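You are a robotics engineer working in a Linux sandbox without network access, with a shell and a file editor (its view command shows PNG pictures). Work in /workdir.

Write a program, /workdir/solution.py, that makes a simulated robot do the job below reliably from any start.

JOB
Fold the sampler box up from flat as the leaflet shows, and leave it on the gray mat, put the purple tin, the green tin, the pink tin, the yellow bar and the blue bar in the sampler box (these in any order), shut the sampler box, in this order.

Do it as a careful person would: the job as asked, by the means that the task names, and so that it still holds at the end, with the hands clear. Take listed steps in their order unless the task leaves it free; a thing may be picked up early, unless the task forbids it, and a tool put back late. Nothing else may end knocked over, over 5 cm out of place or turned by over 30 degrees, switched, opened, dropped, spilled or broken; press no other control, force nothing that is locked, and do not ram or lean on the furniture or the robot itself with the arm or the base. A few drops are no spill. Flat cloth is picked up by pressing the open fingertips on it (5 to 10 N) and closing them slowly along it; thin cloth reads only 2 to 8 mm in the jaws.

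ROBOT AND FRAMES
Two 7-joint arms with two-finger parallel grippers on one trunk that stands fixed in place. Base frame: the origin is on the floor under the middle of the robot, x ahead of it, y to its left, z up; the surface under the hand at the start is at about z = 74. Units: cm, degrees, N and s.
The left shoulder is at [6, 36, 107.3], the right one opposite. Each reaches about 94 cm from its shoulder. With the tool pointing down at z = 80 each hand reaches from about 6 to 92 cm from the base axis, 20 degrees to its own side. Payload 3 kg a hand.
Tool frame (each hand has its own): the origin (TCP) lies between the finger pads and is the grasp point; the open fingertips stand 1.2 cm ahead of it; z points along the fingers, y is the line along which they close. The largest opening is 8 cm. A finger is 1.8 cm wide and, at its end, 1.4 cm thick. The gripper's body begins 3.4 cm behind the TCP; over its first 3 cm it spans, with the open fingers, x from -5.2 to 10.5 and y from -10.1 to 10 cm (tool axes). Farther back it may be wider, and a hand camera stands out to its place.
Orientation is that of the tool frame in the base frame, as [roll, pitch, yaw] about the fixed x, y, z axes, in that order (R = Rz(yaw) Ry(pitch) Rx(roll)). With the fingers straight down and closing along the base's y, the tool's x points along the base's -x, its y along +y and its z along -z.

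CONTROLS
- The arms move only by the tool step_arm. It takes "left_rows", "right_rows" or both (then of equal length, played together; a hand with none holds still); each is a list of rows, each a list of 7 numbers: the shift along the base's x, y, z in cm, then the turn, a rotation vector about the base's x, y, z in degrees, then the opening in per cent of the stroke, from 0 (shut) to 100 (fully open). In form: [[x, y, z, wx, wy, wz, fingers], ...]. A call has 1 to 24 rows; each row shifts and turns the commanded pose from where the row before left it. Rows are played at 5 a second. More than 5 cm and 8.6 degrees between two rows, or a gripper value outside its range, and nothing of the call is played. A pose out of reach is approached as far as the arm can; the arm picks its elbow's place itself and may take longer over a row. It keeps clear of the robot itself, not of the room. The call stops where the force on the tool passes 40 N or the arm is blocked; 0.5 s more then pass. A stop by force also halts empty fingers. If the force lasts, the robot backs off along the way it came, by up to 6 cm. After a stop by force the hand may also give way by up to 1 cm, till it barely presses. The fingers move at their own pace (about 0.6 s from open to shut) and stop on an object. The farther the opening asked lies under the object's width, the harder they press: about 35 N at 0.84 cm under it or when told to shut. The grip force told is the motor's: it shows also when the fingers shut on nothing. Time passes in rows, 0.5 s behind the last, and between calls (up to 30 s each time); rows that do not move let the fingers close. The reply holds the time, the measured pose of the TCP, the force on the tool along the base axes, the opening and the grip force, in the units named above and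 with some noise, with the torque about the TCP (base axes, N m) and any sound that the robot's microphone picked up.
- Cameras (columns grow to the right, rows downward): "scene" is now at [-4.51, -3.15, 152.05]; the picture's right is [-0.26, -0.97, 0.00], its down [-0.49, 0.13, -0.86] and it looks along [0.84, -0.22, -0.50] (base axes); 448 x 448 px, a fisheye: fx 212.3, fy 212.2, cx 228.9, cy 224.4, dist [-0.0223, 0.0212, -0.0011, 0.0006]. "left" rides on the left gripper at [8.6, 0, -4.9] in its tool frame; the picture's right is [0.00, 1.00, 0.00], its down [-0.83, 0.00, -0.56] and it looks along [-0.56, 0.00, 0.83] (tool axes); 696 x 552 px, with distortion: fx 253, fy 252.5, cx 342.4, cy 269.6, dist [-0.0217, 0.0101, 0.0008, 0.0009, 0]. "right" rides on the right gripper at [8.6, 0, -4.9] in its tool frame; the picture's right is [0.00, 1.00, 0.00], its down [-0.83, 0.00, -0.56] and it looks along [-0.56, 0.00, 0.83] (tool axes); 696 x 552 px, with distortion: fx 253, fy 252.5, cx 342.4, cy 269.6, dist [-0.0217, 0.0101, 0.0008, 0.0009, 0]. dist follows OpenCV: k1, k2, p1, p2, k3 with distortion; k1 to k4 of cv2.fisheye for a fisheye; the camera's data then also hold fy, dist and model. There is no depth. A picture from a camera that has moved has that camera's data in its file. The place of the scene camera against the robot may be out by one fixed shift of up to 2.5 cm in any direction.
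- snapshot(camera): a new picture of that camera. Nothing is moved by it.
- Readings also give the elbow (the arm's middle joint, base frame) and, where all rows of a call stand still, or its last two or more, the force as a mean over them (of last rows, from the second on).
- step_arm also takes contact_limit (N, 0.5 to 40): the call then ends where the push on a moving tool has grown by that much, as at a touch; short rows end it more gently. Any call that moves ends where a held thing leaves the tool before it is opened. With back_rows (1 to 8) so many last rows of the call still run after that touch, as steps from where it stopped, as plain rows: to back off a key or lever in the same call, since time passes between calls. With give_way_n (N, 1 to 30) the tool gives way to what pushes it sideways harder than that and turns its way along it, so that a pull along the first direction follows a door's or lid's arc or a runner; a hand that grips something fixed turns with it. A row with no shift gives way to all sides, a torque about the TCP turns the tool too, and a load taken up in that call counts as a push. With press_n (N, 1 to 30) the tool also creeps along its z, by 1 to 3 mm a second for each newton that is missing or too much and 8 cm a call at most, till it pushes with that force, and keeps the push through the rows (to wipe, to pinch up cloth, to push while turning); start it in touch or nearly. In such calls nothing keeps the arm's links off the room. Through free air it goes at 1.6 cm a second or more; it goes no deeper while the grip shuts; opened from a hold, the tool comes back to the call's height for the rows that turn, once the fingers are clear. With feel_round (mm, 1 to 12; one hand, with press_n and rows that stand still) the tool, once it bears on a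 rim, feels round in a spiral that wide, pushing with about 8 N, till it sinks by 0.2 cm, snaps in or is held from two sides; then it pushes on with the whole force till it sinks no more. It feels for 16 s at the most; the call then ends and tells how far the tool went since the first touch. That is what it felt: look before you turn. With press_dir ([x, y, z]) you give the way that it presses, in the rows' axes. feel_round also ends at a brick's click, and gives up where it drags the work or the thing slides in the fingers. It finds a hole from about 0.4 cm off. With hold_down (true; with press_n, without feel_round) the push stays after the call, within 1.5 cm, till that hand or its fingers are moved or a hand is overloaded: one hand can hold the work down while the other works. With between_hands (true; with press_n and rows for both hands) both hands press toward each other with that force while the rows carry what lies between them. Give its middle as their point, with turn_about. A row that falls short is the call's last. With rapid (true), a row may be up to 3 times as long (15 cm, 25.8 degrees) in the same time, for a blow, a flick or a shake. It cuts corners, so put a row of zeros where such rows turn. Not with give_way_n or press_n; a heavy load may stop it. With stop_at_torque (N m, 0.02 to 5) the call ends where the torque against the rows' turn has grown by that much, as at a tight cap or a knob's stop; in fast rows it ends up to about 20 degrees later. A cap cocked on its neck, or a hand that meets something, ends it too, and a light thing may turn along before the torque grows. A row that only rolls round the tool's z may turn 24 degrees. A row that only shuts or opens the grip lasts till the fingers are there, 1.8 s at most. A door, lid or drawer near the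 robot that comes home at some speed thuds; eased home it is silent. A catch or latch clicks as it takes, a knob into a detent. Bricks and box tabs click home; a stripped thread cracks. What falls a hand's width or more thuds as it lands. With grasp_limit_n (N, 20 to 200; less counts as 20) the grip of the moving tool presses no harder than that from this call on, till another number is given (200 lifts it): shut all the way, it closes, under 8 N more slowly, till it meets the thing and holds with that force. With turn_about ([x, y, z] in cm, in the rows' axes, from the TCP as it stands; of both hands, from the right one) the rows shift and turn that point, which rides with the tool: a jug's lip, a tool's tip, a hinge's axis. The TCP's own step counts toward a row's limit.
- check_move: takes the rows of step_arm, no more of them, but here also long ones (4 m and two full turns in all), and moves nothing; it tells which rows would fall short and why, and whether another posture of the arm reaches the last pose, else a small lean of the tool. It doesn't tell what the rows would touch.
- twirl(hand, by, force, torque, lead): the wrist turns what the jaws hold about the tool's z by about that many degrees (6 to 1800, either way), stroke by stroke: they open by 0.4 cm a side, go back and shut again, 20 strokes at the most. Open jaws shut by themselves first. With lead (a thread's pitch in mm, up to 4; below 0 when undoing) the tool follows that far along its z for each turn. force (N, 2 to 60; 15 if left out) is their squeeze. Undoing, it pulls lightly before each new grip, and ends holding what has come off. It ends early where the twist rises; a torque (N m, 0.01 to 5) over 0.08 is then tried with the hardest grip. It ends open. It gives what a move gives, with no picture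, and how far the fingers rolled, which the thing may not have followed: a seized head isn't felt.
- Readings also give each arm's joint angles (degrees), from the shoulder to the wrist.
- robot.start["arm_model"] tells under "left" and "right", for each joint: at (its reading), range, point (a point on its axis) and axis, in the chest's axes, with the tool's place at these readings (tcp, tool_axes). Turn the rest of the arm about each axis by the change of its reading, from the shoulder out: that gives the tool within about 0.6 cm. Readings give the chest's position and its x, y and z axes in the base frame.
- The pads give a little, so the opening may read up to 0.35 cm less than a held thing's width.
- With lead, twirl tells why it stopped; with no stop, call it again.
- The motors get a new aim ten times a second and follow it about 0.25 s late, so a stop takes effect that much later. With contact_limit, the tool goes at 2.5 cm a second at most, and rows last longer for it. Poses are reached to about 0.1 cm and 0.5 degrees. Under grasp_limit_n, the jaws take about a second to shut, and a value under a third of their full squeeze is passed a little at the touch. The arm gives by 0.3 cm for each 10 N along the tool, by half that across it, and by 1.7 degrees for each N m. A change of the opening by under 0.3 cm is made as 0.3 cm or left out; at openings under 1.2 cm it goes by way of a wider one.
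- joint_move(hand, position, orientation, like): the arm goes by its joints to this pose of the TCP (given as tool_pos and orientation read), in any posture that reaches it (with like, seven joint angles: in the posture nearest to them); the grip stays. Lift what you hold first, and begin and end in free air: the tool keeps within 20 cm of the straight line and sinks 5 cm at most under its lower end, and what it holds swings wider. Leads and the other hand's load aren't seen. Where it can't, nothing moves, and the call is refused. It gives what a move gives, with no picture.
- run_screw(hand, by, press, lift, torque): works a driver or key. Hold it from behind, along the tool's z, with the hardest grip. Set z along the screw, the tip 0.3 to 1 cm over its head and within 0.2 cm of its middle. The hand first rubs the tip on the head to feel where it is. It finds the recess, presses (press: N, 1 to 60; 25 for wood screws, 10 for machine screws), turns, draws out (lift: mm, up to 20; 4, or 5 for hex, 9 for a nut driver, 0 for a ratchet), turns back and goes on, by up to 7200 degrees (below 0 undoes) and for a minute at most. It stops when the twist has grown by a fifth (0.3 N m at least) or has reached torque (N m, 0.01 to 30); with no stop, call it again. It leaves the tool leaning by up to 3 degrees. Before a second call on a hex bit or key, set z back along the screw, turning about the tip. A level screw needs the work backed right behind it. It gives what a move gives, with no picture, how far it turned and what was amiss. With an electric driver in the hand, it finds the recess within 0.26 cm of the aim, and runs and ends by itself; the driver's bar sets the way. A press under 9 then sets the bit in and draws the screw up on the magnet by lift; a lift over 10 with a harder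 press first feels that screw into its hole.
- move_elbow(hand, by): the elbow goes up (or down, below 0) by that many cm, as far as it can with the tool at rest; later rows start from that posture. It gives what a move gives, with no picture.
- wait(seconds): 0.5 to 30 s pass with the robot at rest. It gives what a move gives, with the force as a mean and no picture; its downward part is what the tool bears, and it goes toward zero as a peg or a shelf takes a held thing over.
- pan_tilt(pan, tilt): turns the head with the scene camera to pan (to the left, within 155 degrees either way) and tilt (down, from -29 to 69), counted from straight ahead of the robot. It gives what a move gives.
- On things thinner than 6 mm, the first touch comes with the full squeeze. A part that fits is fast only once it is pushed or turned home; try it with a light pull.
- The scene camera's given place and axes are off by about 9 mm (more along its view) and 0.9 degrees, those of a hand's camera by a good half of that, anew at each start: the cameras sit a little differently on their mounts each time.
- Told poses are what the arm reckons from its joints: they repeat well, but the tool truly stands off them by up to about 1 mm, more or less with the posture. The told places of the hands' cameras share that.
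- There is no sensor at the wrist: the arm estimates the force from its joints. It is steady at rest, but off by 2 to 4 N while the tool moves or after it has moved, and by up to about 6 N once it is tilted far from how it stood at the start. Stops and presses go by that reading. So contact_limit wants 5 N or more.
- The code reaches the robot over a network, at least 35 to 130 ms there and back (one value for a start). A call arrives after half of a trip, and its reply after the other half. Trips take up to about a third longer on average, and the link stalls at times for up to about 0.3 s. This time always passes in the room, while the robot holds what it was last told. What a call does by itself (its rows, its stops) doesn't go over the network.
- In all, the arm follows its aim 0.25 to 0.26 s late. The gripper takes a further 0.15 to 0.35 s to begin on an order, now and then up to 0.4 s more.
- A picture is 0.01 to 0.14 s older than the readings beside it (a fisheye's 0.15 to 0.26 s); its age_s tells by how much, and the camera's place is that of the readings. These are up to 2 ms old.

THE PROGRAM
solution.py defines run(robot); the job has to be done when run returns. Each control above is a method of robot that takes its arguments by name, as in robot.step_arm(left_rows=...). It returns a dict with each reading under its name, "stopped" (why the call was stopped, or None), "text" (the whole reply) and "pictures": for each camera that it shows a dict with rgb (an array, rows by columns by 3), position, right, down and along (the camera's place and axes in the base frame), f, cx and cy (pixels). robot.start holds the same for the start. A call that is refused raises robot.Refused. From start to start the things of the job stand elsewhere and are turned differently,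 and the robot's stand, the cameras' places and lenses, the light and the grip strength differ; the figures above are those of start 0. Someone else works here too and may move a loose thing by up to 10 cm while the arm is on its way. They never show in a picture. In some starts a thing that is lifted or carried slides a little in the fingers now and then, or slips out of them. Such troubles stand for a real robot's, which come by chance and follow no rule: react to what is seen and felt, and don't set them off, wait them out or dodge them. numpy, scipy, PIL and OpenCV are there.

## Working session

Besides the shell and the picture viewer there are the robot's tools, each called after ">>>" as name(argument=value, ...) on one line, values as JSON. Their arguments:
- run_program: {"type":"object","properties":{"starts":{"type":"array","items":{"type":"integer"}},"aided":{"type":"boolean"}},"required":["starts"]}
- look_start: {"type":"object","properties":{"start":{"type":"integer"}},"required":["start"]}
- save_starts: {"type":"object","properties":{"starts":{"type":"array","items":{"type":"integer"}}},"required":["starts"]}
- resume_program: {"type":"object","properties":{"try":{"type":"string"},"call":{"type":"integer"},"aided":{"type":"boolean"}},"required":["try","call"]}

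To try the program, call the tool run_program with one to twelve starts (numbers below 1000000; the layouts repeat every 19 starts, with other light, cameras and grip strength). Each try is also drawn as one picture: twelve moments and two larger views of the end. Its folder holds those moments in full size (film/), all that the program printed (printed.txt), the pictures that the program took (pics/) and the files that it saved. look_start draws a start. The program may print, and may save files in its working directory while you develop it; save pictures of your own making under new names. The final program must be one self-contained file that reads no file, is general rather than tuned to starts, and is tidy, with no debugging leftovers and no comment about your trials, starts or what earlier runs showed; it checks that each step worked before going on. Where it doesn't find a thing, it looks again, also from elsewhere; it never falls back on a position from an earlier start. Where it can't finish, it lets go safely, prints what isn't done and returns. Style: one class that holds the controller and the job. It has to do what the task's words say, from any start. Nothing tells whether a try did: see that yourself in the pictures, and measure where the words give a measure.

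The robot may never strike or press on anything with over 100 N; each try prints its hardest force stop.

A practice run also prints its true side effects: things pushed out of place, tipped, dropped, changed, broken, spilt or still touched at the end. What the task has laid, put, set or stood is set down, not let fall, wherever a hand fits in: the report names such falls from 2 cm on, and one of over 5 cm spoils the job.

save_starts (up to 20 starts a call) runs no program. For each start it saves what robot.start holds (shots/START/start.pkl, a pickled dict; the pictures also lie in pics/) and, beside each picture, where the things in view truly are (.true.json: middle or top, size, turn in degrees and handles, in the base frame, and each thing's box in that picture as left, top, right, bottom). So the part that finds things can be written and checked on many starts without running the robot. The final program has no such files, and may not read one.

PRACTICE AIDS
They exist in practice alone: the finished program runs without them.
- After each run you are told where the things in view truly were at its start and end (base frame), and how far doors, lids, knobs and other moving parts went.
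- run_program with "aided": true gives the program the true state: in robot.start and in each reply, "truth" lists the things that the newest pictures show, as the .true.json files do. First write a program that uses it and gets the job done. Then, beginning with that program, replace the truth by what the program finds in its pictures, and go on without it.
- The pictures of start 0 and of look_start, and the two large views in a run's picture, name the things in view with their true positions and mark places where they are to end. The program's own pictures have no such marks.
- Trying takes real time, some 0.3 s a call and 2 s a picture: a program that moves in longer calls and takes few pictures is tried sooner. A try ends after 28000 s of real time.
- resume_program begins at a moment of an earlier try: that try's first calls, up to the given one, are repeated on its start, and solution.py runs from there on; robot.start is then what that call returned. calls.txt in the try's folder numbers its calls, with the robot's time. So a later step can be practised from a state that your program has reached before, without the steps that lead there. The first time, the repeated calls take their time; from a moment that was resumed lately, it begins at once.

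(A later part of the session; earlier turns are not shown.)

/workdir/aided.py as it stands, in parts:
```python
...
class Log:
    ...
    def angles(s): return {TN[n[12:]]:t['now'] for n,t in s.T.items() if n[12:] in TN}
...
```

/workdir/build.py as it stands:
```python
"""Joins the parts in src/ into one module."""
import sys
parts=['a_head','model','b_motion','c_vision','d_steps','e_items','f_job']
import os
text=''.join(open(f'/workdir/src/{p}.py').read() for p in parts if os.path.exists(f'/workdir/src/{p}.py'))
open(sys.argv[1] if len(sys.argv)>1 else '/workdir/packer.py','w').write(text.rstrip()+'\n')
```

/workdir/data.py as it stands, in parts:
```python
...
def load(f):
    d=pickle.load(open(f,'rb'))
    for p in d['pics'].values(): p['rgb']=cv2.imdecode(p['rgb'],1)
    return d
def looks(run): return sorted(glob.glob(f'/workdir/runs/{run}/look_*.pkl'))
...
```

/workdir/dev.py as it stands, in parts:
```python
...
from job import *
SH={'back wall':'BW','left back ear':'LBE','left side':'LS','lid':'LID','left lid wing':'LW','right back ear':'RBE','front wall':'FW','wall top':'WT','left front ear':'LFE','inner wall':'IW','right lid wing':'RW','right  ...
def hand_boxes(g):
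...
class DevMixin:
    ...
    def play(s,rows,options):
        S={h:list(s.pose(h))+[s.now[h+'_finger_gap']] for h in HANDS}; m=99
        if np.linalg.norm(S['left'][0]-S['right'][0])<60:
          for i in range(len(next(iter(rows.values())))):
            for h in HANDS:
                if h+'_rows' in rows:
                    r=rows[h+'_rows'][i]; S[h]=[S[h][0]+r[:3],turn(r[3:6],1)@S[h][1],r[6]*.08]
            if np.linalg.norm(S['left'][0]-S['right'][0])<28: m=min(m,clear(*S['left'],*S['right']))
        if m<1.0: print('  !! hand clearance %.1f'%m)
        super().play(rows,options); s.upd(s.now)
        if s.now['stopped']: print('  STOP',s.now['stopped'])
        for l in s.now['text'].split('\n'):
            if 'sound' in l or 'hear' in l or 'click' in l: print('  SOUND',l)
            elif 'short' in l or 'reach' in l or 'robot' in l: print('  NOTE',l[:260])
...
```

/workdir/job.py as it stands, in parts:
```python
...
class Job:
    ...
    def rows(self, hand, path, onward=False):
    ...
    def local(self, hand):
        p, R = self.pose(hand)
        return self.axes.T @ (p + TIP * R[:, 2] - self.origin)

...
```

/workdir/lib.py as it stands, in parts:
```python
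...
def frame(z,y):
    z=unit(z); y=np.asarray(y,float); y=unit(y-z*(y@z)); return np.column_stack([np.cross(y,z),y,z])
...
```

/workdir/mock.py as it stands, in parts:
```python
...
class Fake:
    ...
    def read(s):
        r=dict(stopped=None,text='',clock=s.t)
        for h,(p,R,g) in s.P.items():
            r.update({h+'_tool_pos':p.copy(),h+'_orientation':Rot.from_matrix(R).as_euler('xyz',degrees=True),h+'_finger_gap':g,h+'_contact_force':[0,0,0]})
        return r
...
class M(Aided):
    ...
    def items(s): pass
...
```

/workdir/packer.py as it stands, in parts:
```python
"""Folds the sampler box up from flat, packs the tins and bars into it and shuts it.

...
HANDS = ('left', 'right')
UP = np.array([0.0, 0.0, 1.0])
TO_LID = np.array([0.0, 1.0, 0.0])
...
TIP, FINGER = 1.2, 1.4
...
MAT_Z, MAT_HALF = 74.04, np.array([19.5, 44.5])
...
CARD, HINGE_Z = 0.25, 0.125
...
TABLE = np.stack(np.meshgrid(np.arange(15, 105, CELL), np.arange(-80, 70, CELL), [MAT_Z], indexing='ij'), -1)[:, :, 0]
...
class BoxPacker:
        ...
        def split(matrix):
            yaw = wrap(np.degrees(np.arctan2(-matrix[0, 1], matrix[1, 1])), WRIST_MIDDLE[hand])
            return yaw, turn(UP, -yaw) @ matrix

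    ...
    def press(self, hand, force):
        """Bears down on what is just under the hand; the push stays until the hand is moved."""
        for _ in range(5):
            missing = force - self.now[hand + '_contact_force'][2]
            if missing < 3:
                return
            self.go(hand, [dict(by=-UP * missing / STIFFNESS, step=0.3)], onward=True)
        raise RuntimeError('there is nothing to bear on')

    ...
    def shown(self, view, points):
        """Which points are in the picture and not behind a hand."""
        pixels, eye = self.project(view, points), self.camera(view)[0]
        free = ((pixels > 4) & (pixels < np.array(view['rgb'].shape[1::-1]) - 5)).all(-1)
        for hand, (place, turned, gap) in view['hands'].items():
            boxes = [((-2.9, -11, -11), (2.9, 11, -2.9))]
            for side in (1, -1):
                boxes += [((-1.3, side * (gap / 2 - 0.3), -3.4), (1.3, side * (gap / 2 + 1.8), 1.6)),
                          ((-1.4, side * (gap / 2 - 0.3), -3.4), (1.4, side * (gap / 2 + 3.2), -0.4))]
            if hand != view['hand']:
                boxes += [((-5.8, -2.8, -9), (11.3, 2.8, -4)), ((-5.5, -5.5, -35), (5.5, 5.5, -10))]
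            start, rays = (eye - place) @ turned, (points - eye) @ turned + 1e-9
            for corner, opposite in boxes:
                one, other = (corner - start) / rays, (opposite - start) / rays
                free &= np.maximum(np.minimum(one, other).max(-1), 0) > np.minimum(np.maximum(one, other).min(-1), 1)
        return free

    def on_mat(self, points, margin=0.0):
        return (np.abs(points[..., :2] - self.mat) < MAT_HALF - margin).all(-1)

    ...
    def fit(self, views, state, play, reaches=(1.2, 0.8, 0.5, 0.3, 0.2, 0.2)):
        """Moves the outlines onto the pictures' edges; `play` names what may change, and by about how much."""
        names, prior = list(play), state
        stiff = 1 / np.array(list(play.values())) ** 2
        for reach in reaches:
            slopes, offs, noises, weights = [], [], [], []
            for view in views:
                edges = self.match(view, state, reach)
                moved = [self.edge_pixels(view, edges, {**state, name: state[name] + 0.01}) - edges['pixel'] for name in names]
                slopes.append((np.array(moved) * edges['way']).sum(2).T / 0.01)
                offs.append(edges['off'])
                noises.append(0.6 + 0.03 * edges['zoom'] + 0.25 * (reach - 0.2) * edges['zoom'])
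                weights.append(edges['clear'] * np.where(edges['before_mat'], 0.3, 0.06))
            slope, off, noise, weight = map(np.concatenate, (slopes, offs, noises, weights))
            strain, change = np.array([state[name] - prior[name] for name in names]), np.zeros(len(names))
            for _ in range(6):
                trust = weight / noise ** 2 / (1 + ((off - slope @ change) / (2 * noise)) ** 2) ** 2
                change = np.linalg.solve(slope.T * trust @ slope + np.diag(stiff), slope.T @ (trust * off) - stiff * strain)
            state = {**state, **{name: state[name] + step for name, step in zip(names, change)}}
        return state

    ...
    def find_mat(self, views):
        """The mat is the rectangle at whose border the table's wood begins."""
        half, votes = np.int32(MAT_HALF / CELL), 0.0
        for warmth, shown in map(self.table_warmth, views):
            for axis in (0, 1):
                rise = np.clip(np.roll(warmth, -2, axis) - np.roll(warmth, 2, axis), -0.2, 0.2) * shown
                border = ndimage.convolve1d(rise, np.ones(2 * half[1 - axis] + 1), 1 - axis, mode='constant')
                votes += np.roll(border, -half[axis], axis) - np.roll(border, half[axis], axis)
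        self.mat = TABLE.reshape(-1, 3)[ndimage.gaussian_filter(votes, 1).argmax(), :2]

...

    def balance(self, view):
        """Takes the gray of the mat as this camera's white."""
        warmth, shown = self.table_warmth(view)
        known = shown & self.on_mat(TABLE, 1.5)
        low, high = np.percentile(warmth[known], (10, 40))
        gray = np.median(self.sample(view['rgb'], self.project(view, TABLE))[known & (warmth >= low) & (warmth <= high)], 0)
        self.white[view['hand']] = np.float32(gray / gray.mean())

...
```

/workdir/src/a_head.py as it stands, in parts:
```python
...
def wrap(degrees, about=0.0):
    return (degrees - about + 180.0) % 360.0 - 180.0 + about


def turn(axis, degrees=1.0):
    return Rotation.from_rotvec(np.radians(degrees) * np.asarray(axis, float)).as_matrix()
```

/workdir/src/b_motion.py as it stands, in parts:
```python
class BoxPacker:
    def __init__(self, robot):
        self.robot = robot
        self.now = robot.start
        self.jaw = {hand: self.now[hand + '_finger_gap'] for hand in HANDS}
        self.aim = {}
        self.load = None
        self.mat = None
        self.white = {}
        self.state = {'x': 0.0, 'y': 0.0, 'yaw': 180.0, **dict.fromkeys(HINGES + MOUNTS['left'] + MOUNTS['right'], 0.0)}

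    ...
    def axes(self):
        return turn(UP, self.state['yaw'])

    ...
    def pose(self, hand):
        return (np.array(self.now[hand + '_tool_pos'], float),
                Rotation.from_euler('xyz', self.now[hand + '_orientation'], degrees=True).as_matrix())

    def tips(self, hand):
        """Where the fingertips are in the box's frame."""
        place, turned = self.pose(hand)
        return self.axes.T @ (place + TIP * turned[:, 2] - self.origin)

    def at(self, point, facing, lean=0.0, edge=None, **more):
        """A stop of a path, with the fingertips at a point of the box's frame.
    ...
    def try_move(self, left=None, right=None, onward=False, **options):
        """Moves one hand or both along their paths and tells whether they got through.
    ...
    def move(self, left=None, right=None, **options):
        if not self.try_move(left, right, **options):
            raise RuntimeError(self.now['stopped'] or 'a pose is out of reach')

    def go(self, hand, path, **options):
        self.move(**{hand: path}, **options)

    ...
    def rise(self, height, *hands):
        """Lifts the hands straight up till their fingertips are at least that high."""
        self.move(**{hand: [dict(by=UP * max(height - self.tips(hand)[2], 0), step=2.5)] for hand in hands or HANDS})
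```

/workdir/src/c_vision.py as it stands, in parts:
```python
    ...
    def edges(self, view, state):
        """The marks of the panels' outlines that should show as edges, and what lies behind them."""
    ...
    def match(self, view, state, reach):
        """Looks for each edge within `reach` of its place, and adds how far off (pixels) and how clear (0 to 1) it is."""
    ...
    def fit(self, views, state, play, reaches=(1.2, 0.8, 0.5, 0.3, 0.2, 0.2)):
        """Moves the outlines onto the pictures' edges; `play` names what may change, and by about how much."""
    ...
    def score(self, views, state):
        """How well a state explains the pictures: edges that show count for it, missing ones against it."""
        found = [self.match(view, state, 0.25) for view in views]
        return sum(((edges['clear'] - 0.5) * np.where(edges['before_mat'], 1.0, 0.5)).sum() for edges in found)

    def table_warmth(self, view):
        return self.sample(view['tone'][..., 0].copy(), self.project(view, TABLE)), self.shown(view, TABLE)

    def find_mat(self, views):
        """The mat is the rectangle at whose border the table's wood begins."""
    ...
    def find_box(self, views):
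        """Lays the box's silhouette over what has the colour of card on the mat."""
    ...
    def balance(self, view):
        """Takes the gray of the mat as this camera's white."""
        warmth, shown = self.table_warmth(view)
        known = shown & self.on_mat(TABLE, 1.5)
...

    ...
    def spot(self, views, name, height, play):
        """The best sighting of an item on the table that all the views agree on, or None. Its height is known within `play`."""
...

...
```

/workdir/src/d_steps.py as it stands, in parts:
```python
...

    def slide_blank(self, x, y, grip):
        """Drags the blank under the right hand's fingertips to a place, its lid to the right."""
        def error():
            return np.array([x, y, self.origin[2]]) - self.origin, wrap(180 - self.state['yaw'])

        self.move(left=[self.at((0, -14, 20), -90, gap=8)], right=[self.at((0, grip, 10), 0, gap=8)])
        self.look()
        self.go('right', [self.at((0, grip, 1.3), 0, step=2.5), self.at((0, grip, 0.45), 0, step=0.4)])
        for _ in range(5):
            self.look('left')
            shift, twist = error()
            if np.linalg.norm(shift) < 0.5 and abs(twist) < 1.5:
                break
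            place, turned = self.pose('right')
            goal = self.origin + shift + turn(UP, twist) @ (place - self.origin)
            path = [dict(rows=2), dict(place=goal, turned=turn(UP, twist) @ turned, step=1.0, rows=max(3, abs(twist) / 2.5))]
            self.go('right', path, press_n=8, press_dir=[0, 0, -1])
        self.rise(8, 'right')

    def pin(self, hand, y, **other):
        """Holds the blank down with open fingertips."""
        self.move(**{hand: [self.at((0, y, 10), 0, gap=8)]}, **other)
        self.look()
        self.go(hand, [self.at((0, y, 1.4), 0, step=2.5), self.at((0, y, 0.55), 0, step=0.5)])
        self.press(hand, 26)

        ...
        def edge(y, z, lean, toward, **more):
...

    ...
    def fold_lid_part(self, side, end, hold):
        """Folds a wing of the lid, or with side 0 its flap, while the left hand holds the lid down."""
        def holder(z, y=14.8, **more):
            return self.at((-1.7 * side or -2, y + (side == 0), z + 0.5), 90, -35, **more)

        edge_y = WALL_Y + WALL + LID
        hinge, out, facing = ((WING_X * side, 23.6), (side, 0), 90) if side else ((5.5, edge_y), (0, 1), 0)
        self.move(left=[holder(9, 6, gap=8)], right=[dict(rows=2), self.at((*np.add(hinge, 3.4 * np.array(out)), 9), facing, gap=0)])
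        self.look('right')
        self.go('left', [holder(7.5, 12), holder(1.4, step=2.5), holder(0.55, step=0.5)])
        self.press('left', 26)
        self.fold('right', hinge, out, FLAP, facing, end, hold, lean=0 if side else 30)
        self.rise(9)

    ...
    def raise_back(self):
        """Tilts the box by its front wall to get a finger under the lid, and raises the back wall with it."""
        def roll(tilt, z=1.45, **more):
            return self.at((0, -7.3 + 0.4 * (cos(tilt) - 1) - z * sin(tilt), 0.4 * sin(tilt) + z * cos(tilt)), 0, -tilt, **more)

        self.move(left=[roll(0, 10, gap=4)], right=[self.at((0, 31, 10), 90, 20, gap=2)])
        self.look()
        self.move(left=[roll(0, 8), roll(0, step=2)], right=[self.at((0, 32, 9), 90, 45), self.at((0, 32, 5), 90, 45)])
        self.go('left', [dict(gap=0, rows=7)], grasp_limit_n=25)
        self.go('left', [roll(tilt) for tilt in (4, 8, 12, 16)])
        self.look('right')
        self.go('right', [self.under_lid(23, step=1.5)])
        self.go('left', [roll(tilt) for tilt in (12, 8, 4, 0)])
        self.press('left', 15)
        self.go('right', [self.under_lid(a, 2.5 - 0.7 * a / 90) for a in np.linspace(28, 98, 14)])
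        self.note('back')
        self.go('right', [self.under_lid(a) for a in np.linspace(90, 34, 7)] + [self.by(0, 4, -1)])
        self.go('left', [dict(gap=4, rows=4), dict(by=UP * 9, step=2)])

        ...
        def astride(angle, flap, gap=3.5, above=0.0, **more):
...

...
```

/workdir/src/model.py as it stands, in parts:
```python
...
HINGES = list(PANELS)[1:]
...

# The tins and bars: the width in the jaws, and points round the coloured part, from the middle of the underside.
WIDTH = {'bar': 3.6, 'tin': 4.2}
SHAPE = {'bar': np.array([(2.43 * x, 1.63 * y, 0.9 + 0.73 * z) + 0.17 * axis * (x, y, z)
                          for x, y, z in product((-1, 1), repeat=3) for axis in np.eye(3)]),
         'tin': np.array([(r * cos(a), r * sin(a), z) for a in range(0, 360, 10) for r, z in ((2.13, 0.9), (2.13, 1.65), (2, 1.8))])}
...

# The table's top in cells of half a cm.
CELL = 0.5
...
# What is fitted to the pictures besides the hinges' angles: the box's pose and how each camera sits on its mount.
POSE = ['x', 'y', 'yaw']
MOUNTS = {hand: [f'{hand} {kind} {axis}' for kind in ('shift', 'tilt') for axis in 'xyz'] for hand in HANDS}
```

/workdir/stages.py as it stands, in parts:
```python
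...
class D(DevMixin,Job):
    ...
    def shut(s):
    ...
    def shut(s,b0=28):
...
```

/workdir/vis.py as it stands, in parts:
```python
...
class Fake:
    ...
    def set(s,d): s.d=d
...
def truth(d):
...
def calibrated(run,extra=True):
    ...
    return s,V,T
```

```bash
cd /workdir && python3 - <<'E'
p='src/c_vision.py'; t=open(p).read()
t=t.replace('''    def table_warmth(self, view):''','''    def agrees(self, views, state):
        """Whether most of the outline that should show against the mat does."""
        clear = np.concatenate([edges['clear'][edges['before_mat']] for edges in (self.match(view, state, 0.25) for view in views)])
        return len(clear) < 20 or clear.mean() > 0.4

    def table_warmth(self, view):''')
t=t.rstrip('\n')+'''

    def look(self, *hands, **expected):
        """Follows small moves of the box and its raised panels, from where the hands are."""
        views, state = [self.view(hand) for hand in hands or HANDS], {**self.state, **expected}
        state = self.fit(views, state, {**POSE, **{name: 6.0 for name in HINGES if state[name] > 5}})
        if not self.agrees(views, state):
            raise RuntimeError('the box is not as it was')
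        self.state = state

    def survey(self, middle):
        """Pictures of the whole table, from high above either side of its middle."""
        self.move(**{hand: [dict(place=np.array([54, middle + 35 * side, MAT_Z + 35]), gap=self.jaw[hand],
                                 turned=turn(UP, 90 * side) @ np.diag([1.0, -1.0, -1.0]))] for hand, side in zip(HANDS, (1, -1))})
        return [self.view(hand) for hand in HANDS]

    def calibrate(self):
        """Finds the mat and the blank, and learns from the blank's outline how the cameras sit on their mounts."""
        views = self.survey(-5)
        self.find_mat(views)
        self.state.update(x=self.mat[0], y=self.mat[1], yaw=180.0, **dict.fromkeys(MOUNTS['left'] + MOUNTS['right'], 0.0))
        self.state = self.find_box(views)
        for left, right in ((((0, -14, 20), -90), ((0, 22, 20), 90)), (((3, -10, 14), 0), ((3, 16, 14), 0)),
                            (((0, -5, 14), 90), ((3, 26, 10), 60))):
            self.move(left=[self.at(*left)], right=[self.at(*right)])
            views += [self.view(hand) for hand in HANDS]
        play = {'x': 2.0, 'y': 2.0, 'yaw': 3.0, **dict.fromkeys(MOUNTS['left'] + MOUNTS['right'], 0.5)}
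        self.state = self.fit(views, self.state, play, (2, 1.5, 1, 0.6, 0.4, 0.2, 0.2, 0.2))
        if not all(self.agrees([view], self.state) for view in views):
            raise RuntimeError('the pictures do not agree on where the blank is')
        self.find_mat(views[:2])
        for view in views[:2]:
            self.balance(view)

    def review(self, options=({},)):
        """Looks at the box from both ends and takes the best of the options, which are sets of angles."""
        def best(views, state):
            trials = [self.fit(views, {**state, **option}, {**POSE, **dict.fromkeys(option, 8.0)}) for option in options]
            return max(trials, key=lambda trial: self.score(views, trial))

        lid_up = max(option.get('back', self.state['back']) for option in options) > 10
        self.move(left=[self.at((0, -15, 17) if lid_up else (0, -12, 14), -90)],
                  right=[self.at((0, 33, 18) if lid_up else (0, 22, 14), 90)])
        views = [self.view(hand) for hand in HANDS]
        state = best(views, self.state)
        if not all(self.agrees([view], state) for view in views):
            views = self.survey(self.mat[1])
            state = best(views, self.find_box(views))
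            if not self.agrees(views, state):
                raise RuntimeError('the box is not to be found')
        self.state = state

'''
open(p,'w').write(t)
p='src/model.py'; t=open(p).read()
t=t.replace("POSE = ['x', 'y', 'yaw']","POSE = {'x': 1.0, 'y': 1.0, 'yaw': 2.0}")
t=t.replace("""# The table's top in cells""","""# Where each goes in the box, in the order of packing, and how the hand faces there so that its fingers have room.
SLOTS = {'yellow bar': (5.1, -1.7, 0), 'blue bar': (-5.1, -1.7, 0), 'purple tin': (0, -1.2, 0),
         'green tin': (3.3, 3.8, -90), 'pink tin': (-3.3, 3.8, -90)}

# The table's top in cells""")
open(p,'w').write(t)
p='src/b_motion.py'; t=open(p).read()
t=t.replace('''    def tips(self, hand):
        """Where the fingertips are in the box's frame."""
        place, turned = self.pose(hand)
        return self.axes.T @ (place + TIP * turned[:, 2] - self.origin)
''','''    def local(self, place):
        """A place of the base frame in the box's frame."""
        return self.axes.T @ (place - self.origin)

    def tips(self, hand):
        place, turned = self.pose(hand)
        return self.local(place + TIP * turned[:, 2])
''')
open(p,'w').write(t)
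E
cat > src/e_items.py <<'E'
    # ------------------------------------------------------------------ packing

    def find_item(self, name):
        """Looks for an item from high up, from one place after another. Gives its place and those of the others."""
        for x, y, facing in ((-2, 30, 0), (-5, 12, -45), (0, 44, 0), (-6, -2, 0), (4, 26, 60)):
            self.go('left', [self.at(self.local([*(self.mat + (x, y)), MAT_Z + 24]), facing, gap=8)])
            view = self.view('left')
            seen = {each: self.spot([view], each, MAT_Z + 0.6, 0.1) for each in SLOTS}
            if seen[name] and seen[name]['misfit'] < 0.4:
                return seen.pop(name), [other['place'] for other in seen.values() if other]
        raise RuntimeError(f'the {name} is not to be seen')

    def facing_for(self, name, item, others):
        """A bar is taken across its width, and a tin so that the fingers keep off its neighbours."""
        def room(facing):
            way = turn(UP, self.state['yaw'] + facing) @ TO_LID
            return min([np.linalg.norm((item['place'] + 4 * side * way - other)[:2]) for other in others for side in (1, -1)] + [5])

        if name.endswith('bar'):
            return wrap(2 * (item['yaw'] - self.state['yaw'])) / 2
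        return max(range(-90, 91, 15), key=lambda facing: room(facing) - abs(facing) / 200)

    def holds(self, name):
        return abs(self.now['left_finger_gap'] - WIDTH[name[-3:]]) < 0.5

    def pick(self, name):
        """Two close views give the item's place and the height that it lies at; then the left hand takes it."""
        item, others = self.find_item(name)
        for _ in range(3):
            (x, y, _), facing, views = self.local(item['place']), self.facing_for(name, item, others), []
            for aside, z in ((5, 9), (0, 7.5)):
                self.go('left', [self.at((x, y + aside, z), facing, gap=WIDTH[name[-3:]] + 2.4)])
                views.append(self.view('left'))
            item = self.spot(views, name, MAT_Z + 0.6, 1.0) or self.spot(views[1:], name, MAT_Z + 0.6, 0.1)
            if not item:
                break
            if item['misfit'] < 0.15 and np.linalg.norm(self.local(item['place'])[:2] - (x, y)) < 2:
                (x, y, z), facing = self.local(item['place']), self.facing_for(name, item, others)
                z = np.clip(z, 0, 1) + 0.5
                self.go('left', [self.at((x, y, 4.5), facing, step=2)])
                self.go('left', [self.at((x, y, z), facing, step=0.5)], contact_limit=12)
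                self.go('left', [dict(gap=0, rows=7)], grasp_limit_n=20)
                if not self.holds(name):
                    break
                self.load, self.taken_at = name, self.pose('left')
                return self.go('left', [self.at((x, y, 8), facing, step=2)])
        raise RuntimeError(f'the {name} was not where it had been seen')

    def set_down(self, path):
        """Lowers the held item along the path, as far as it goes freely, and lets go of it."""
        if not self.try_move(left=path, contact_limit=10) and self.tips('left')[2] > path[-1]['place'][2] - TIP - MAT_Z + 1:
            raise RuntimeError(f'something is in the way of the {self.load}')
        gap, self.load = WIDTH[self.load[-3:]] + 0.7, None
        self.go('left', [dict(gap=gap, rows=4), dict(by=UP * 8, step=2)])

    def pack(self, name):
        """Sets an item down in its slot. The middle tin goes down behind the bars and then in between them."""
        if not self.load:
            self.pick(name)
        x, y, facing = SLOTS[name]
        first_y = y if x else 1.6
        self.go('left', [self.at((x, first_y, 8), facing)])
        self.look('left')
        place, turned = self.pose('left')
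        held = self.spot([self.view('left')], name, place[2] - TIP - 0.5, 0.2)
        if not self.holds(name):
            raise RuntimeError(f'the {name} has slipped')
        slip = self.axes.T @ turned[:, 0] * ((held['place'] - place) @ turned[:, 0]) if held and held['misfit'] < 0.15 else 0
        self.go('left', [self.at(np.subtract((x, first_y, 4), slip), facing, step=1.5)])
        self.set_down([self.at(np.subtract(stop, slip), facing, step=0.5) for stop in ((x, first_y, 1.5), (x, y, 1.2))])

    def packed(self, *names):
        """Whether these items lie on the box's floor, clear of where the lid's wings and flap come down."""
        missing = set(names)
        for x in (0, 2.5, -2.5):
            self.go('left', [self.at((x, 6, 11), -90)])
            self.look('left')
            view = self.view('left')
            for name in list(missing):
                item = self.spot([view], name, MAT_Z + CARD, 0.1)
                if item and item['misfit'] < 0.25:
                    outline = SHAPE[name[-3:]] @ turn(UP, item['yaw'] - self.state['yaw']).T + self.local(item['place'])
                    if (np.abs(outline[:, :2] - (0, 0.4)) < (8.4, 6.6)).all():
                        missing.remove(name)
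            if not missing:
                return True
        return False

E
cat > src/f_job.py <<'E'
    # ------------------------------------------------------------------ the job

    def retreat(self):
        """Takes the hands off the box, back the way they point, and lifts them clear. A held item stays held."""
        if self.load and not self.holds(self.load):
            self.load = None
        paths = {}
        for hand in HANDS:
            gap = 0 if self.load and hand == 'left' else min(self.now[hand + '_finger_gap'] + 1.2, 8)
            back = -self.pose(hand)[1][:, 2] * np.clip(12 - self.tips(hand)[2], 0, 7)
            paths[hand] = [dict(by=UP * 0.2), dict(gap=gap, rows=4), dict(by=back, step=1)]
        self.try_move(**paths)
        self.rise(14)

    def attempt(self, step, action, done):
        """Does a step and checks it, and tries again where it went wrong."""
        self.step = step
        for _ in range(4):
            try:
                action()
            except RuntimeError as trouble:
                print(f'{step}: {trouble}')
                self.retreat()
            if done():
                return
        raise RuntimeError('it did not work in four tries')

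    def bent(self, hinge, least):
        self.review([{hinge: angle} for angle in range(0, 121, 15)])
        return self.state[hinge] > least

    def posed(self, hinges, *options):
        """Whether the hinges are best explained by the last of the options."""
        self.review([dict(zip(hinges, option)) for option in options])
        return all(abs(self.state[hinge] - angle) < 18 for hinge, angle in zip(hinges, options[-1]))

    def fold_up(self):
        """The box lies near the robot while the hands work beyond it, and farther out while they work on this side."""
        near, out = self.mat[0] - 7, np.clip(56, self.mat[0] - 6, self.mat[0] + 3)
        steps = [('near side', near, 72, self.fold_side, 1), ('far side', near, 72, self.fold_side, -1),
                 ('far front ear', near, 78, self.fold_ear, -1, -1), ('far back ear', near, 78, self.fold_ear, -1, 1),
                 ('near front ear', out, 78, self.fold_ear, 1, -1), ('near back ear', out, 78, self.fold_ear, 1, 1),
                 ('front', out, None, self.roll_front),
                 ('near wing', out, 85, self.fold_lid_part, 1, 170, 2), ('far wing', out, 85, self.fold_lid_part, -1, 170, 2),
                 ('flap', out, 48, self.fold_lid_part, 0, 125, 0)]
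        for hinge, x, least, action, *how in steps:
            self.attempt(f'fold the {hinge}', lambda: (self.slide_box(x, self.mat[1] - 3), action(*how)),
                         lambda: self.bent(hinge, least) if least else self.posed(('front', 'top', 'inner'), *ROLL))
        self.attempt('raise the back wall', self.raise_back, lambda: self.posed(('back', 'lid'), (0, 0), (15, 0), (36, 0)))

    def work(self):
        self.attempt('find the blank', self.calibrate, lambda: self.white)
        self.fold_up()
        for name in SLOTS:
            self.attempt(f'pack the {name}', lambda: self.pack(name), lambda: not self.load and self.packed(name))
        self.attempt('check the contents', lambda: None, lambda: self.packed(*SLOTS))
        self.attempt('shut the lid', self.shut_lid, lambda: self.posed(('back', 'lid', 'flap'), *LID_POSES))

    def do_job(self):
        try:
            self.work()
            print('The box is folded, packed and shut.')
        except (RuntimeError, self.robot.Refused) as trouble:
            print(f'Not done: "{self.step}" and the steps after it ({trouble}).')
            self.let_go()

    def let_go(self):
        """Puts a held item back where it was taken and clears the hands."""
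        try:
            self.retreat()
            if self.load:
                place, turned = self.taken_at
                self.go('left', [dict(place=place + UP * 10, turned=turned), dict(place=place + UP * 3, step=2)])
                self.set_down([dict(place=place, step=0.5)])
        except (RuntimeError, self.robot.Refused) as trouble:
            print(f'The hands are not clear ({trouble}).')


def run(robot):
    BoxPacker(robot).do_job()
E
python3 - <<'E'
p='/workdir/src/model.py'; t=open(p).read()
t=t.replace("""# The tins and bars:""","""# Angles at which the front wall, its top and its inner wall, and the back wall, the lid and its flap may come to rest.
ROLL = (0, 0, 0), (15, 0, 15), (35, 15, 20), (50, 55, 50), (90, 90, 90)
LID_POSES = (32, 0, 62), (35, 20, 62), (40, 45, 62), (85, 70, 62), (88, 91, 89)

# The tins and bars:""")
open(p,'w').write(t)
p='/workdir/src/b_motion.py'; t=open(p).read()
t=t.replace("        self.load = None\n","        self.step = self.load = self.taken_at = None\n")
open(p,'w').write(t)
p='/workdir/src/d_steps.py'; t=open(p).read()
a=t.index("    def slide_blank"); b=t.index("    def pin(")
t=t[:a]+'''    def slide_box(self, x, y):
        """Drags the box under the right hand's fingertips to a place, its lid to the right, unless it is there."""
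        def error():
            return np.array([x, y, MAT_Z]) - self.origin, wrap(180 - self.state['yaw'])

        shift, twist = error()
        if np.linalg.norm(shift) < 2.2 and abs(twist) < 6:
            return
        grip = 17 if self.state['near side'] > 20 else 11.5
        self.move(left=[self.at((0, -14, 20), -90, gap=8)], right=[self.at((0, grip, 10), 0, gap=8)])
        self.look()
        self.go('right', [self.at((0, grip, 1.3), 0, step=2), self.at((0, grip, 0.45), 0, step=0.4)])
        for _ in range(5):
            shift, twist = error()
            if np.linalg.norm(shift) < 0.6 and abs(twist) < 1.5:
                break
            place, turned = self.pose('right')
            goal = self.origin + shift + turn(UP, twist) @ (place - self.origin)
            path = [dict(rows=2), dict(place=goal, turned=turn(UP, twist) @ turned, step=1.0, rows=max(3, abs(twist) / 2.5))]
            self.go('right', path, press_n=8, press_dir=[0, 0, -1])
            self.state = self.find_box([self.view(hand) for hand in HANDS])
            self.look()
        self.rise(10, 'right')

'''+t[b:]
t=t.replace("""        self.look('left')
        self.go('left', [edge(-2.5, 9.05""","""        self.look('left', front=42, top=17, inner=19)
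        self.go('left', [edge(-2.5, 9.05""")
t=t.replace("""        self.go('left', [roll(tilt) for tilt in (4, 8, 12, 16)])
        self.look('right')
""","""        self.look('right')
        self.go('left', [roll(tilt) for tilt in (4, 8, 12, 16)])
""")
t=t.replace("""        self.look('left')
        self.go('left', [astride(56, 80, above=6)""","""        self.look('left', back=90, lid=55)
        self.go('left', [astride(56, 80, above=6)""")
t=t.replace("""        self.look('left')
        self.go('left', [astride(72""","""        self.look('left', lid=66, flap=105)
        self.go('left', [astride(72""")
open(p,'w').write(t)
E
python3 build.py && cat > t_agree.py <<'E'
from vis import *
rng=np.random.default_rng(0)
s,V,T=calibrated('046_start16')
def ag(V,st):
    c=np.concatenate([e['clear'][e['before_mat']] for e in (s.match(v,st,.25) for v in V)]); return len(c),c.mean() if len(c) else 1
for f in looks('046_start16')[1:26]+looks('053_start16')[1:]:
    d=load(f); T={**({n:90 for n in HINGES if ' ear' in n or 'side' in n} if '053' in f else {}),**truth(d)}
    if 'items/' in d['tag']: T['back']=31
    if 'items/' in d['tag'] and 'carried' not in d['tag'] and d['tag']!='items/items' or 'lambda' in d['tag']: continue
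    V=views(s,d); st={**s.state,**T}; play={**POSE,**{n:6 for n in HINGES if st[n]>5}}
    r=s.fit(V,{**st,'x':st['x']+.3,'y':st['y']-.3},play); o='%d %.2f'%ag(V,r)+' err %.2f %.2f %.1f |'%tuple(r[k]-T[k] for k in POSE)
    for dx,dy,da in((3,0,0),(0,3,0),(-5,0,0),(0,-6,0),(4,4,8)):
        r=s.fit(V,{**st,'x':st['x']+dx,'y':st['y']+dy,'yaw':st['yaw']+da},play); o+=' %.2f'%ag(V,r)[1]+('*' if np.hypot(r['x']-T['x'],r['y']-T['y'])<.5 else ' ')
    r=s.find_box(V) if 0 else None
    s0=s.state; s.state={**st,'x':st['x']+5,'y':st['y']-4,'yaw':st['yaw']+12}; r=s.find_box(V); s.state=s0
    print(f[-7:-4],d['tag'][:22].ljust(22),''.join(v['hand'][0] for v in V).ljust(2),o,'| find %.1f %.1f %.0f'%tuple(r[k]-T[k] for k in POSE))
E
python3 t_agree.py
```

```text
002 survey/slide_blank     lr 306 0.88 err -0.07 0.02 -0.7 | 0.88* 0.88* 0.12  0.27  0.03  | find -0.5 0.0 -1
003 survey/slide_blank     l  127 0.84 err -0.04 -0.02 -0.7 | 0.27  0.84* 0.18  0.18  0.02  | find -0.5 -0.5 -1
004 survey/slide_blank     l  132 0.83 err -0.07 -0.08 -0.1 | 0.24  0.83* 0.20  0.25  0.05  | find -0.5 -0.5 0
005 survey/slide_blank     l  128 0.83 err -0.12 -0.05 -0.1 | 0.22  0.83* 0.21  0.26  0.04  | find -0.5 -0.5 0
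006 survey/slide_blank     l  123 0.83 err -0.12 -0.10 -0.2 | 0.19  0.39  0.22  0.26  0.01  | find -0.5 -0.5 0
007 survey/slide_blank     l  128 0.84 err -0.09 -0.04 -0.2 | 0.18  0.38  0.19  0.30  0.01  | find -0.5 -0.5 0
008 survey/survey          lr 387 0.88 err -0.11 -0.03 -0.1 | 0.88* 0.88* 0.21  0.26  0.06  | find -0.5 0.0 0
009 survey/survey          lr 298 0.86 err -0.08 -0.02 -0.2 | 0.86* 0.86* 0.14  0.26  0.06  | find -0.5 0.0 0
010 near side/pin          lr 196 0.87 err -0.08 0.04 -0.0 | 0.87* 0.88* 0.10  0.22  0.02  | find 0.0 0.0 0
011 near side/lift_edge    l  30 0.83 err 0.14 0.06 0.3 | 0.83* 0.75  0.00  0.32  0.01  | find 4.0 -66.0 53
012 far side/pin           lr 203 0.90 err -0.13 0.07 -0.4 | 0.90* 0.64  0.22  0.40  0.01  | find 0.0 0.0 -1
013 far side/lift_edge     r  42 0.96 err -0.03 0.02 0.0 | 0.05  0.42  0.16  0.63  0.02  | find -0.5 0.5 0
014 far side/overview      lr 277 0.93 err -0.04 -0.07 -0.2 | 0.19  0.93* 0.24  0.20  0.04  | find 0.0 0.0 -1
015 far front ear/fold_ear lr 174 0.92 err -0.10 0.05 -0.3 | 0.92* 0.92* 0.11  0.36  0.08  | find -0.5 0.0 -1
016 far front ear/fold_ear l  89 0.95 err -0.09 0.02 -0.3 | 0.94* 0.94* 0.11  0.54  0.04  | find -0.5 0.0 -1
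017 far back ear/fold_ear  lr 163 0.89 err -0.04 0.07 -0.1 | 0.89* 0.89* 0.00  0.41  0.08  | find -0.5 0.5 0
018 far back ear/fold_ear  r  64 0.96 err -0.08 0.02 0.1 | 0.95* 0.71  0.00  0.58  0.02  | find -0.0 -0.5 0
019 near front ear/fold_ea lr 161 0.92 err -0.02 -0.13 -0.1 | 0.18  0.92* 0.22  0.27  0.03  | find -1.0 -0.5 4
020 near front ear/fold_ea l  80 0.95 err 0.01 -0.14 -0.0 | 0.23  0.95* 0.24  0.32  0.07  | find 30.0 29.5 -23
021 near back ear/fold_ear lr 181 0.90 err -0.05 -0.10 -0.1 | 0.29  0.90* 0.15  0.36  0.09  | find 0.0 0.5 0
022 near back ear/fold_ear r  63 0.97 err 0.00 -0.13 -0.4 | 0.11  0.62  0.02  0.58  0.00  | find 11.0 -77.0 24
023 near back ear/overview lr 278 0.93 err -0.09 -0.11 -0.1 | 0.88* 0.93* 0.21  0.13  0.02  | find -0.5 0.0 0
024 roll/roll_front        lr 189 0.95 err -0.12 -0.11 -0.3 | 0.18  0.82* 0.16  0.38  0.12  | find -0.5 -0.5 0
025 roll/lift_edge         l  55 0.95 err -0.03 -0.05 -0.0 | 0.10  0.45  0.20  0.29  0.01  | find 0.0 -0.5 -2
026 roll/roll_front        l  46 0.98 err -0.02 -0.12 -0.3 | 0.19  0.48  0.32  0.40  0.03  | find 0.5 1.0 87
002 roll/overview          lr 255 0.94 err -0.03 -0.09 -0.1 | 0.31  0.94* 0.30  0.09  0.01  | find -0.0 0.0 -1
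003 near wing/fold_lid_par r  86 0.91 err -0.08 -0.18 -0.2 | 0.17  0.25  0.17  0.18  0.06  | find -0.5 0.0 0
004 near wing/lift_edge    r  48 0.92 err -0.05 -0.21 -0.2 | 0.92* 0.14  0.20  0.00  0.00  | find -0.5 0.0 0
005 far wing/fold_lid_part r  76 0.95 err 0.15 -0.08 -0.2 | 0.94* 0.95* 0.18  0.05  0.10  | find 0.5 0.0 -2
006 far wing/lift_edge     r  56 0.98 err 0.04 -0.13 -0.1 | 0.98* 0.11  0.18  0.06  0.12  | find 0.5 0.0 -2
007 flap/fold_lid_part     r  102 0.96 err -0.02 -0.16 -0.3 | 0.21  0.37  0.24  0.29  0.09  | find 0.0 0.0 -1
008 flap/lift_edge         r  69 0.97 err 0.12 -0.23 -0.7 | 0.26  0.50  0.31  0.30  0.00  | find 0.0 0.0 0
009 flap/overview          lr 268 0.97 err -0.06 -0.12 -0.1 | 0.30  0.97* 0.33  0.15  0.07  | find 0.0 0.0 0
010 back/raise_back        lr 194 0.96 err -0.14 -0.07 0.0 | 0.32  0.96* 0.43  0.16  0.00  | find 0.0 0.0 -1
011 back/raise_back        r  42 0.00 err 0.30 -0.30 -0.0 | 0.00  0.00  0.00  0.00  0.01  | find 1.0 27.0 -82
017 items/carried yellow b l  71 0.96 err -0.00 0.19 0.0 | 0.22  0.53  0.49  0.32  0.01  | find -0.0 0.0 0
018 items/items            l  71 0.96 err 0.02 0.18 -0.1 | 0.26  0.53  0.30  0.24  0.03  | find -0.0 0.5 1
022 items/carried blue bar l  64 0.83 err -0.19 -0.01 -0.1 | 0.57  0.04  0.48  0.07  0.01  | find -2.5 0.0 7
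023 items/items            l  65 0.97 err -0.07 -0.03 -0.2 | 0.56  0.19  0.31  0.12  0.00  | find -1.5 0.5 0
027 items/carried purple t l  93 0.90 err -0.16 -0.03 0.2 | 0.33  0.50  0.43  0.60  0.02  | find -0.0 0.5 1
028 items/items            l  106 0.92 err -0.36 -0.06 0.2 | 0.30  0.59  0.38  0.36  0.00  | find -0.0 0.0 0
032 items/carried green ti l  34 0.92 err 0.00 0.04 -0.0 | 0.10  0.56  0.00  0.21  0.01  | find -18.5 -3.5 101
033 items/items            l  64 0.96 err -0.00 0.03 -0.0 | 0.30  0.50  0.03  0.22  0.01  | find -0.5 0.0 0
037 items/carried pink tin l  49 0.62 err -0.01 0.08 -0.1 | 0.02  0.77  0.15  0.38  0.08  | find -0.5 4.5 -21
038 items/items            l  64 0.96 err -0.02 0.13 0.0 | 0.33  0.71  0.00  0.20  0.06  | find 8.0 25.0 -20
039 shut/shut_lid          lr 156 0.95 err -0.09 -0.16 -0.1 | 0.37  0.86* 0.42  0.27  0.10  | find -0.0 0.5 -2
040 shut/shut_lid          l  157 0.96 err -0.13 -0.09 0.1 | 0.34  0.51  0.61  0.46  0.07  | find -0.0 0.0 -1
041 shut/shut_lid          l  113 0.93 err -0.26 0.07 -0.4 | 0.59  0.36  0.80  0.26  0.01  | find -0.0 0.5 1
042 shut/overview          lr 199 0.98 err 0.19 -0.07 -0.3 | 0.53  0.79* 0.55  0.24  0.01  | find -0.5 0.0 0
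```

```bash
cd /workdir && python3 - <<'E'
def sub(p,a,b):
    t=open(p).read(); assert a in t,(p,a); open(p,'w').write(t.replace(a,b))
V='src/c_vision.py'; D='src/d_steps.py'; J='src/f_job.py'
sub(V,"clear.mean() > 0.4","clear.mean() > 0.6")
sub(V,"""            if hand != view['hand']:
                boxes""","""            if hand == 'left' and self.load:
                boxes += [((-3, -gap / 2, -0.4), (3, gap / 2, 2.2))]
            if hand != view['hand']:
                boxes""")
sub(V,"""        for warmth, shown in map(self.table_warmth, views):
            known = shown & self.on_mat(TABLE, 0.5)
            cards.append(np.clip((warmth - np.percentile(warmth[known], 20) - 0.08) / 0.04, -1, 1) * known)
""","""        for view in views:
            (warmth, shown), (red, _, blue) = self.table_warmth(view), self.white[view['hand']]
            cards.append(np.clip((warmth - (red - blue) / 3 - 0.075) / 0.04, -1, 1) * (shown & self.on_mat(TABLE, 0.5)))
""")
sub(V,"""        self.find_mat(views)
        self.state.update""","""        self.find_mat(views)
        self.white = {view['hand']: self.mat_gray(view) for view in views}
        self.state.update""")
sub(V,"""        if not all(self.agrees([view], self.state) for view in views):
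            raise RuntimeError('the pictures do not agree on where the blank is')
        self.find_mat(views[:2])
        for view in views[:2]:
            self.balance(view)
""","""        self.find_mat(views[:2])
        return all(self.agrees([view], self.state) for view in views)
""")
sub(V,'''    def balance(self, view):
        """Takes the gray of the mat as this camera's white."""''','''    def mat_gray(self, view):
        """The mat's colour in a picture, which serves as that camera's white."""''')
sub(V,"self.white[view['hand']] = np.float32(gray / gray.mean())","return np.float32(gray / gray.mean())")
sub(D,"""            self.state = self.find_box([self.view(hand) for hand in HANDS])
            self.look()
""","""            self.state = self.find_box([self.view('left')])
            self.look('left')
""")
sub(D,"""        self.look('right')
        self.go('left', [roll(tilt) for tilt in (4, 8, 12, 16)])""","""        self.go('left', [roll(tilt) for tilt in (4, 8, 12, 16)])""")
sub(J,"""        self.attempt('find the blank', self.calibrate, lambda: self.white)
""","""        self.step = 'find the blank'
        if not any(self.calibrate() for _ in range(3)):
            raise RuntimeError('the pictures do not agree on where it is')
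""")
sub(J,"""        self.attempt('check the contents', lambda: None, lambda: self.packed(*SLOTS))
""","""        self.step = 'check the contents'
        if not self.packed(*SLOTS):
            raise RuntimeError('an item has left its place')
""")
E
python3 build.py
cat > aided.py <<'E'
"""Dev subclass: logging against the truth (never used for control), data recording."""
import pickle, inspect, numpy as np, builtins
from packer import *
import packer
from dev import clear
TN={'back wall':'back','left back ear':'far back ear','left side':'far side','lid':'lid','left lid wing':'far wing','right back ear':'near back ear','front wall':'front','wall top':'top','left front ear':'far front ear','inner wall':'inner','right lid wing':'near wing','right side':'near side','right front ear':'near front ear','lid flap':'flap'}
AB={'back':'BW','far back ear':'fBE','far side':'fS','lid':'LID','far wing':'fW','near back ear':'nBE','front':'FW','top':'WT','far front ear':'fFE','inner':'IW','near wing':'nW','near side':'nS','near front ear':'nFE','flap':'FL'}
def true_box(T,seen):
    b=T['sampler box']; c=np.array(b['centre'][:2]); yaw=wrap(b['yaw'],180); num=0; den=1/.29**2
    for n,Y in(('back wall',7.56),('front wall',-7.56),('lid',12.81),('lid flap',27.06),('wall top',-12.81),('inner wall',-13.38)):
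        t=T.get('sampler box '+n)
        if t and 'sampler box '+n in seen and 'pivot' in t and abs(t['pivot'][2]-74.2)<.15 and abs(np.hypot(*(t['pivot'][:2]-c))-abs(Y))<.25:
            d=(np.array(t['pivot'][:2])-c)*np.sign(Y); a=wrap(np.degrees(np.arctan2(d[1],d[0]))-90-yaw); w=1/np.degrees(.04/abs(Y))**2
            if abs(a)<1: num+=w*a; den+=w
    return c,yaw+num/den
def log(*a):
    with open('trace.txt','a') as f: builtins.print(*a,file=f)
def both(*a): builtins.print(*a); log('>>',*a)
packer.print=both
class Spy:
    """Passes calls on and shows the replies to the logger."""
    def __init__(s,robot,owner): s.r=robot; s.o=owner; s.start=robot.start; s.Refused=robot.Refused; s.n=0
    def __getattr__(s,k):
        def call(**a):
            r=getattr(s.r,k)(**a); s.n+=1; s.o.upd(r); return r
        return call
class Dev(BoxPacker):
    def __init__(s,robot):
        s.T={}; s.seen=[]; s.nlook=0; s.last={}; s.q6=99; s.ag=[]
        super().__init__(Spy(robot,s)); s.upd(robot.start)
    def upd(s,r):
        if r.get('truth'): s.seen=[t['name'] for t in r['truth']]
        for t in r.get('truth',[]):
            o=s.T.get(t['name'])
            if o and 'centre' in t and (t['name']=='sampler box' or ' tin' in t['name'] or ' bar' in t['name']):
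                d=np.subtract(t['centre'],o['centre'])
                if np.linalg.norm(d)>1.5 and t['name']!=s.load and 'slide_box' not in [f.function for f in inspect.stack(0)]: log('  MOVED',t['name'],d.round(1),'tilt',t.get('tilt'),'t=%.0f'%s.now['clock'])
            s.T[t['name']]=t
    def angles(s): return {TN[n[12:]]:t['now'] for n,t in s.T.items() if n[12:] in TN}
    def play(s,rows,options):
        S={h:list(s.pose(h))+[s.now[h+'_finger_gap']] for h in HANDS}; m=99
        for i in range(len(next(iter(rows.values())))):
            for h in HANDS:
                if h+'_rows' in rows:
                    r=rows[h+'_rows'][i]; S[h]=[S[h][0]+r[:3],turn(r[3:6])@S[h][1],r[6]*.08]
            if i%2 and np.linalg.norm(S['left'][0]-S['right'][0])<26: m=min(m,clear(*S['left'],*S['right']))
        if m<1.0: log('  !! hand clearance %.1f'%m)
        super().play(rows,options)
        s.q6=min(s.q6,*(abs(s.now[h+'_joint angles'][5]) for h in HANDS))
        if s.now['stopped']: log('  STOP t=%.0f #%d'%(s.now['clock'],s.robot.n),s.now['stopped'][:150]); s.note('  at stop')
        for l in s.now['text'].split('\n'):
            if 'hear' in l: log('  SOUND t=%.0f'%s.now['clock'],l)
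            elif 'short' in l or 'reach' in l or 'robot' in l: log('  NOTE',l[:260])
    def note(s,tag=''):
        f=lambda h:h[0].upper()+' '+' '.join(f'{v:.1f}' for v in s.tips(h))+' F '+' '.join(f'{v:.0f}' for v in s.axes.T@np.array(s.now[h+'_contact_force']))+' g%.1f'%s.now[h+'_finger_gap']
        o=''
        if 'sampler box' in s.T:
            b=s.T['sampler box']; d=s.local(np.array(b['centre'])); A=s.angles()
            a=' '.join(f'{AB[n]}={v:.0f}' for n,v in A.items() if abs(v-s.last.get(n,0))>.9); s.last.update({n:v for n,v in A.items() if abs(v-s.last.get(n,0))>.9})
            o=f"box {d[0]:.1f} {d[1]:.1f} y{wrap(b['yaw']-s.state['yaw']):.0f}{' t%d'%b['tilt'] if b['tilt'] else ''} {a}"
        log(f"{tag} t={s.now['clock']:.0f} #{s.robot.n} q6={s.q6:.0f}|",' | '.join(f(h) for h in HANDS),'|',o); s.q6=99
    def view(s,hand):
        v=super().view(hand); s.nlook+=1
        tag='/'.join(f.function for f in inspect.stack(0)[1:6][::-1] if f.function[0]!='<' and f.function not in('attempt','work','do_job','run','look'))
        pic={k:x for k,x in v.items() if k not in('tone','hands','hand')}; pic['rgb']=cv2.imencode('.jpg',pic['rgb'][:,:,::-1],[1,97])[1]
        pickle.dump(dict(tag=f'{s.step}/{tag}',pics={hand:pic},now={k:x for k,x in s.now.items() if k not in('pictures','truth')},T=dict(s.T),seen=list(s.seen),state=dict(s.state),mat=s.mat,white=s.white,load=s.load,n=s.robot.n,jpg=True),open(f"look_{s.nlook:03d}.pkl",'wb'))
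        return v
    def agrees(s,views,state):
        c=np.concatenate([e['clear'][e['before_mat']] for e in (s.match(v,state,.25) for v in views)]); s.ag.append('%d:%.2f'%(len(c),c.mean() if len(c) else 1))
        return super().agrees(views,state)
    def err(s,tag):
        o=''
        if 'sampler box' in s.T:
            c,yaw=true_box(s.T,s.seen); A=s.angles()
            o='err %.2f %.2f %.1f '%(s.state['x']-c[0],s.state['y']-c[1],s.state['yaw']-yaw)+' '.join(f'{AB[n]} {A[n]:.0f}:{s.state[n]:.0f}' for n in A if abs(A[n]-s.state[n])>7)
        log(f'  {tag} L{s.nlook}',' '.join(s.ag),'at %.1f %.1f %.1f'%tuple(s.state[k] for k in POSE),o); s.ag=[]
    def look(s,*a,**k):
        try: super().look(*a,**k)
        finally: s.err('look')
    def review(s,options=({},)):
        try: super().review(options)
        finally: s.err('review '+' '.join(f'{AB[n]}={s.state[n]:.0f}' for n in options[0]))
    def calibrate(s):
        r=super().calibrate(); s.err('calibrate %s mat %s'%(r,s.mat)); return r
    def spot(s,views,name,height,play):
        r=super().spot(views,name,height,play)
        if name in (s.step or '') or 'check' in (s.step or ''):
            t=s.T.get(name)
            log(f'  spot L{s.nlook} {name} x{len(views)}',r and 'misfit %.2f at %s'%(r['misfit'],s.local(r['place']).round(1)),r and t and 'err %s tilt %s'%((r['place']-t['centre']+[0,0,.9]).round(2),t['tilt']))
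        return r
    def attempt(s,step,action,done):
        log('==',step,'t=%.0f #%d'%(s.now['clock'],s.robot.n)); n=[0]
        def act():
            n[0]+=1
            if n[0]>1: both('again:',step,'t=%.0f #%d'%(s.now['clock'],s.robot.n))
            if n[0]>s.tries: raise SystemExit
            action()
        super().attempt(step,act,done); s.note('done')
    tries=9
E
cat > data.py <<'E'
import pickle,glob,cv2,numpy as np
def load(f):
    d=pickle.load(open(f,'rb'))
    for p in d['pics'].values():
        p['rgb']=cv2.imdecode(p['rgb'],1)
        if d.get('jpg'): p['rgb']=np.ascontiguousarray(p['rgb'][:,:,::-1])
    return d
def looks(run): return sorted(glob.glob(f'/workdir/runs/{run}/look_*.pkl'))
def sheet(items,out,cols=4,scale=.5):
    ims=[]
    for im,t in items:
        im=cv2.resize(im,None,fx=scale,fy=scale,interpolation=cv2.INTER_AREA); im=np.ascontiguousarray(im[:,:,::-1]); cv2.putText(im,t,(3,12),0,.42,(0,255,255),1); ims.append(im)
    h=max(i.shape[0] for i in ims); w=max(i.shape[1] for i in ims)
    ims=[cv2.copyMakeBorder(i,0,h-i.shape[0],0,w-i.shape[1],0) for i in ims]
    while len(ims)%cols: ims.append(np.zeros_like(ims[0]))
    cv2.imwrite(out,np.vstack([np.hstack(ims[i:i+cols]) for i in range(0,len(ims),cols)]))
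E
cat > solution.py <<'E'
import sys
sys.path.insert(0,'/workdir')
from aided import *
def run(robot):
    s=Dev(robot); s.tries=2
    try: s.do_job()
    except SystemExit: print('aborted')
E
python3 -c "import aided"; python3 -m pyflakes packer.py 2>/dev/null | head
```

```text
(no output)
```

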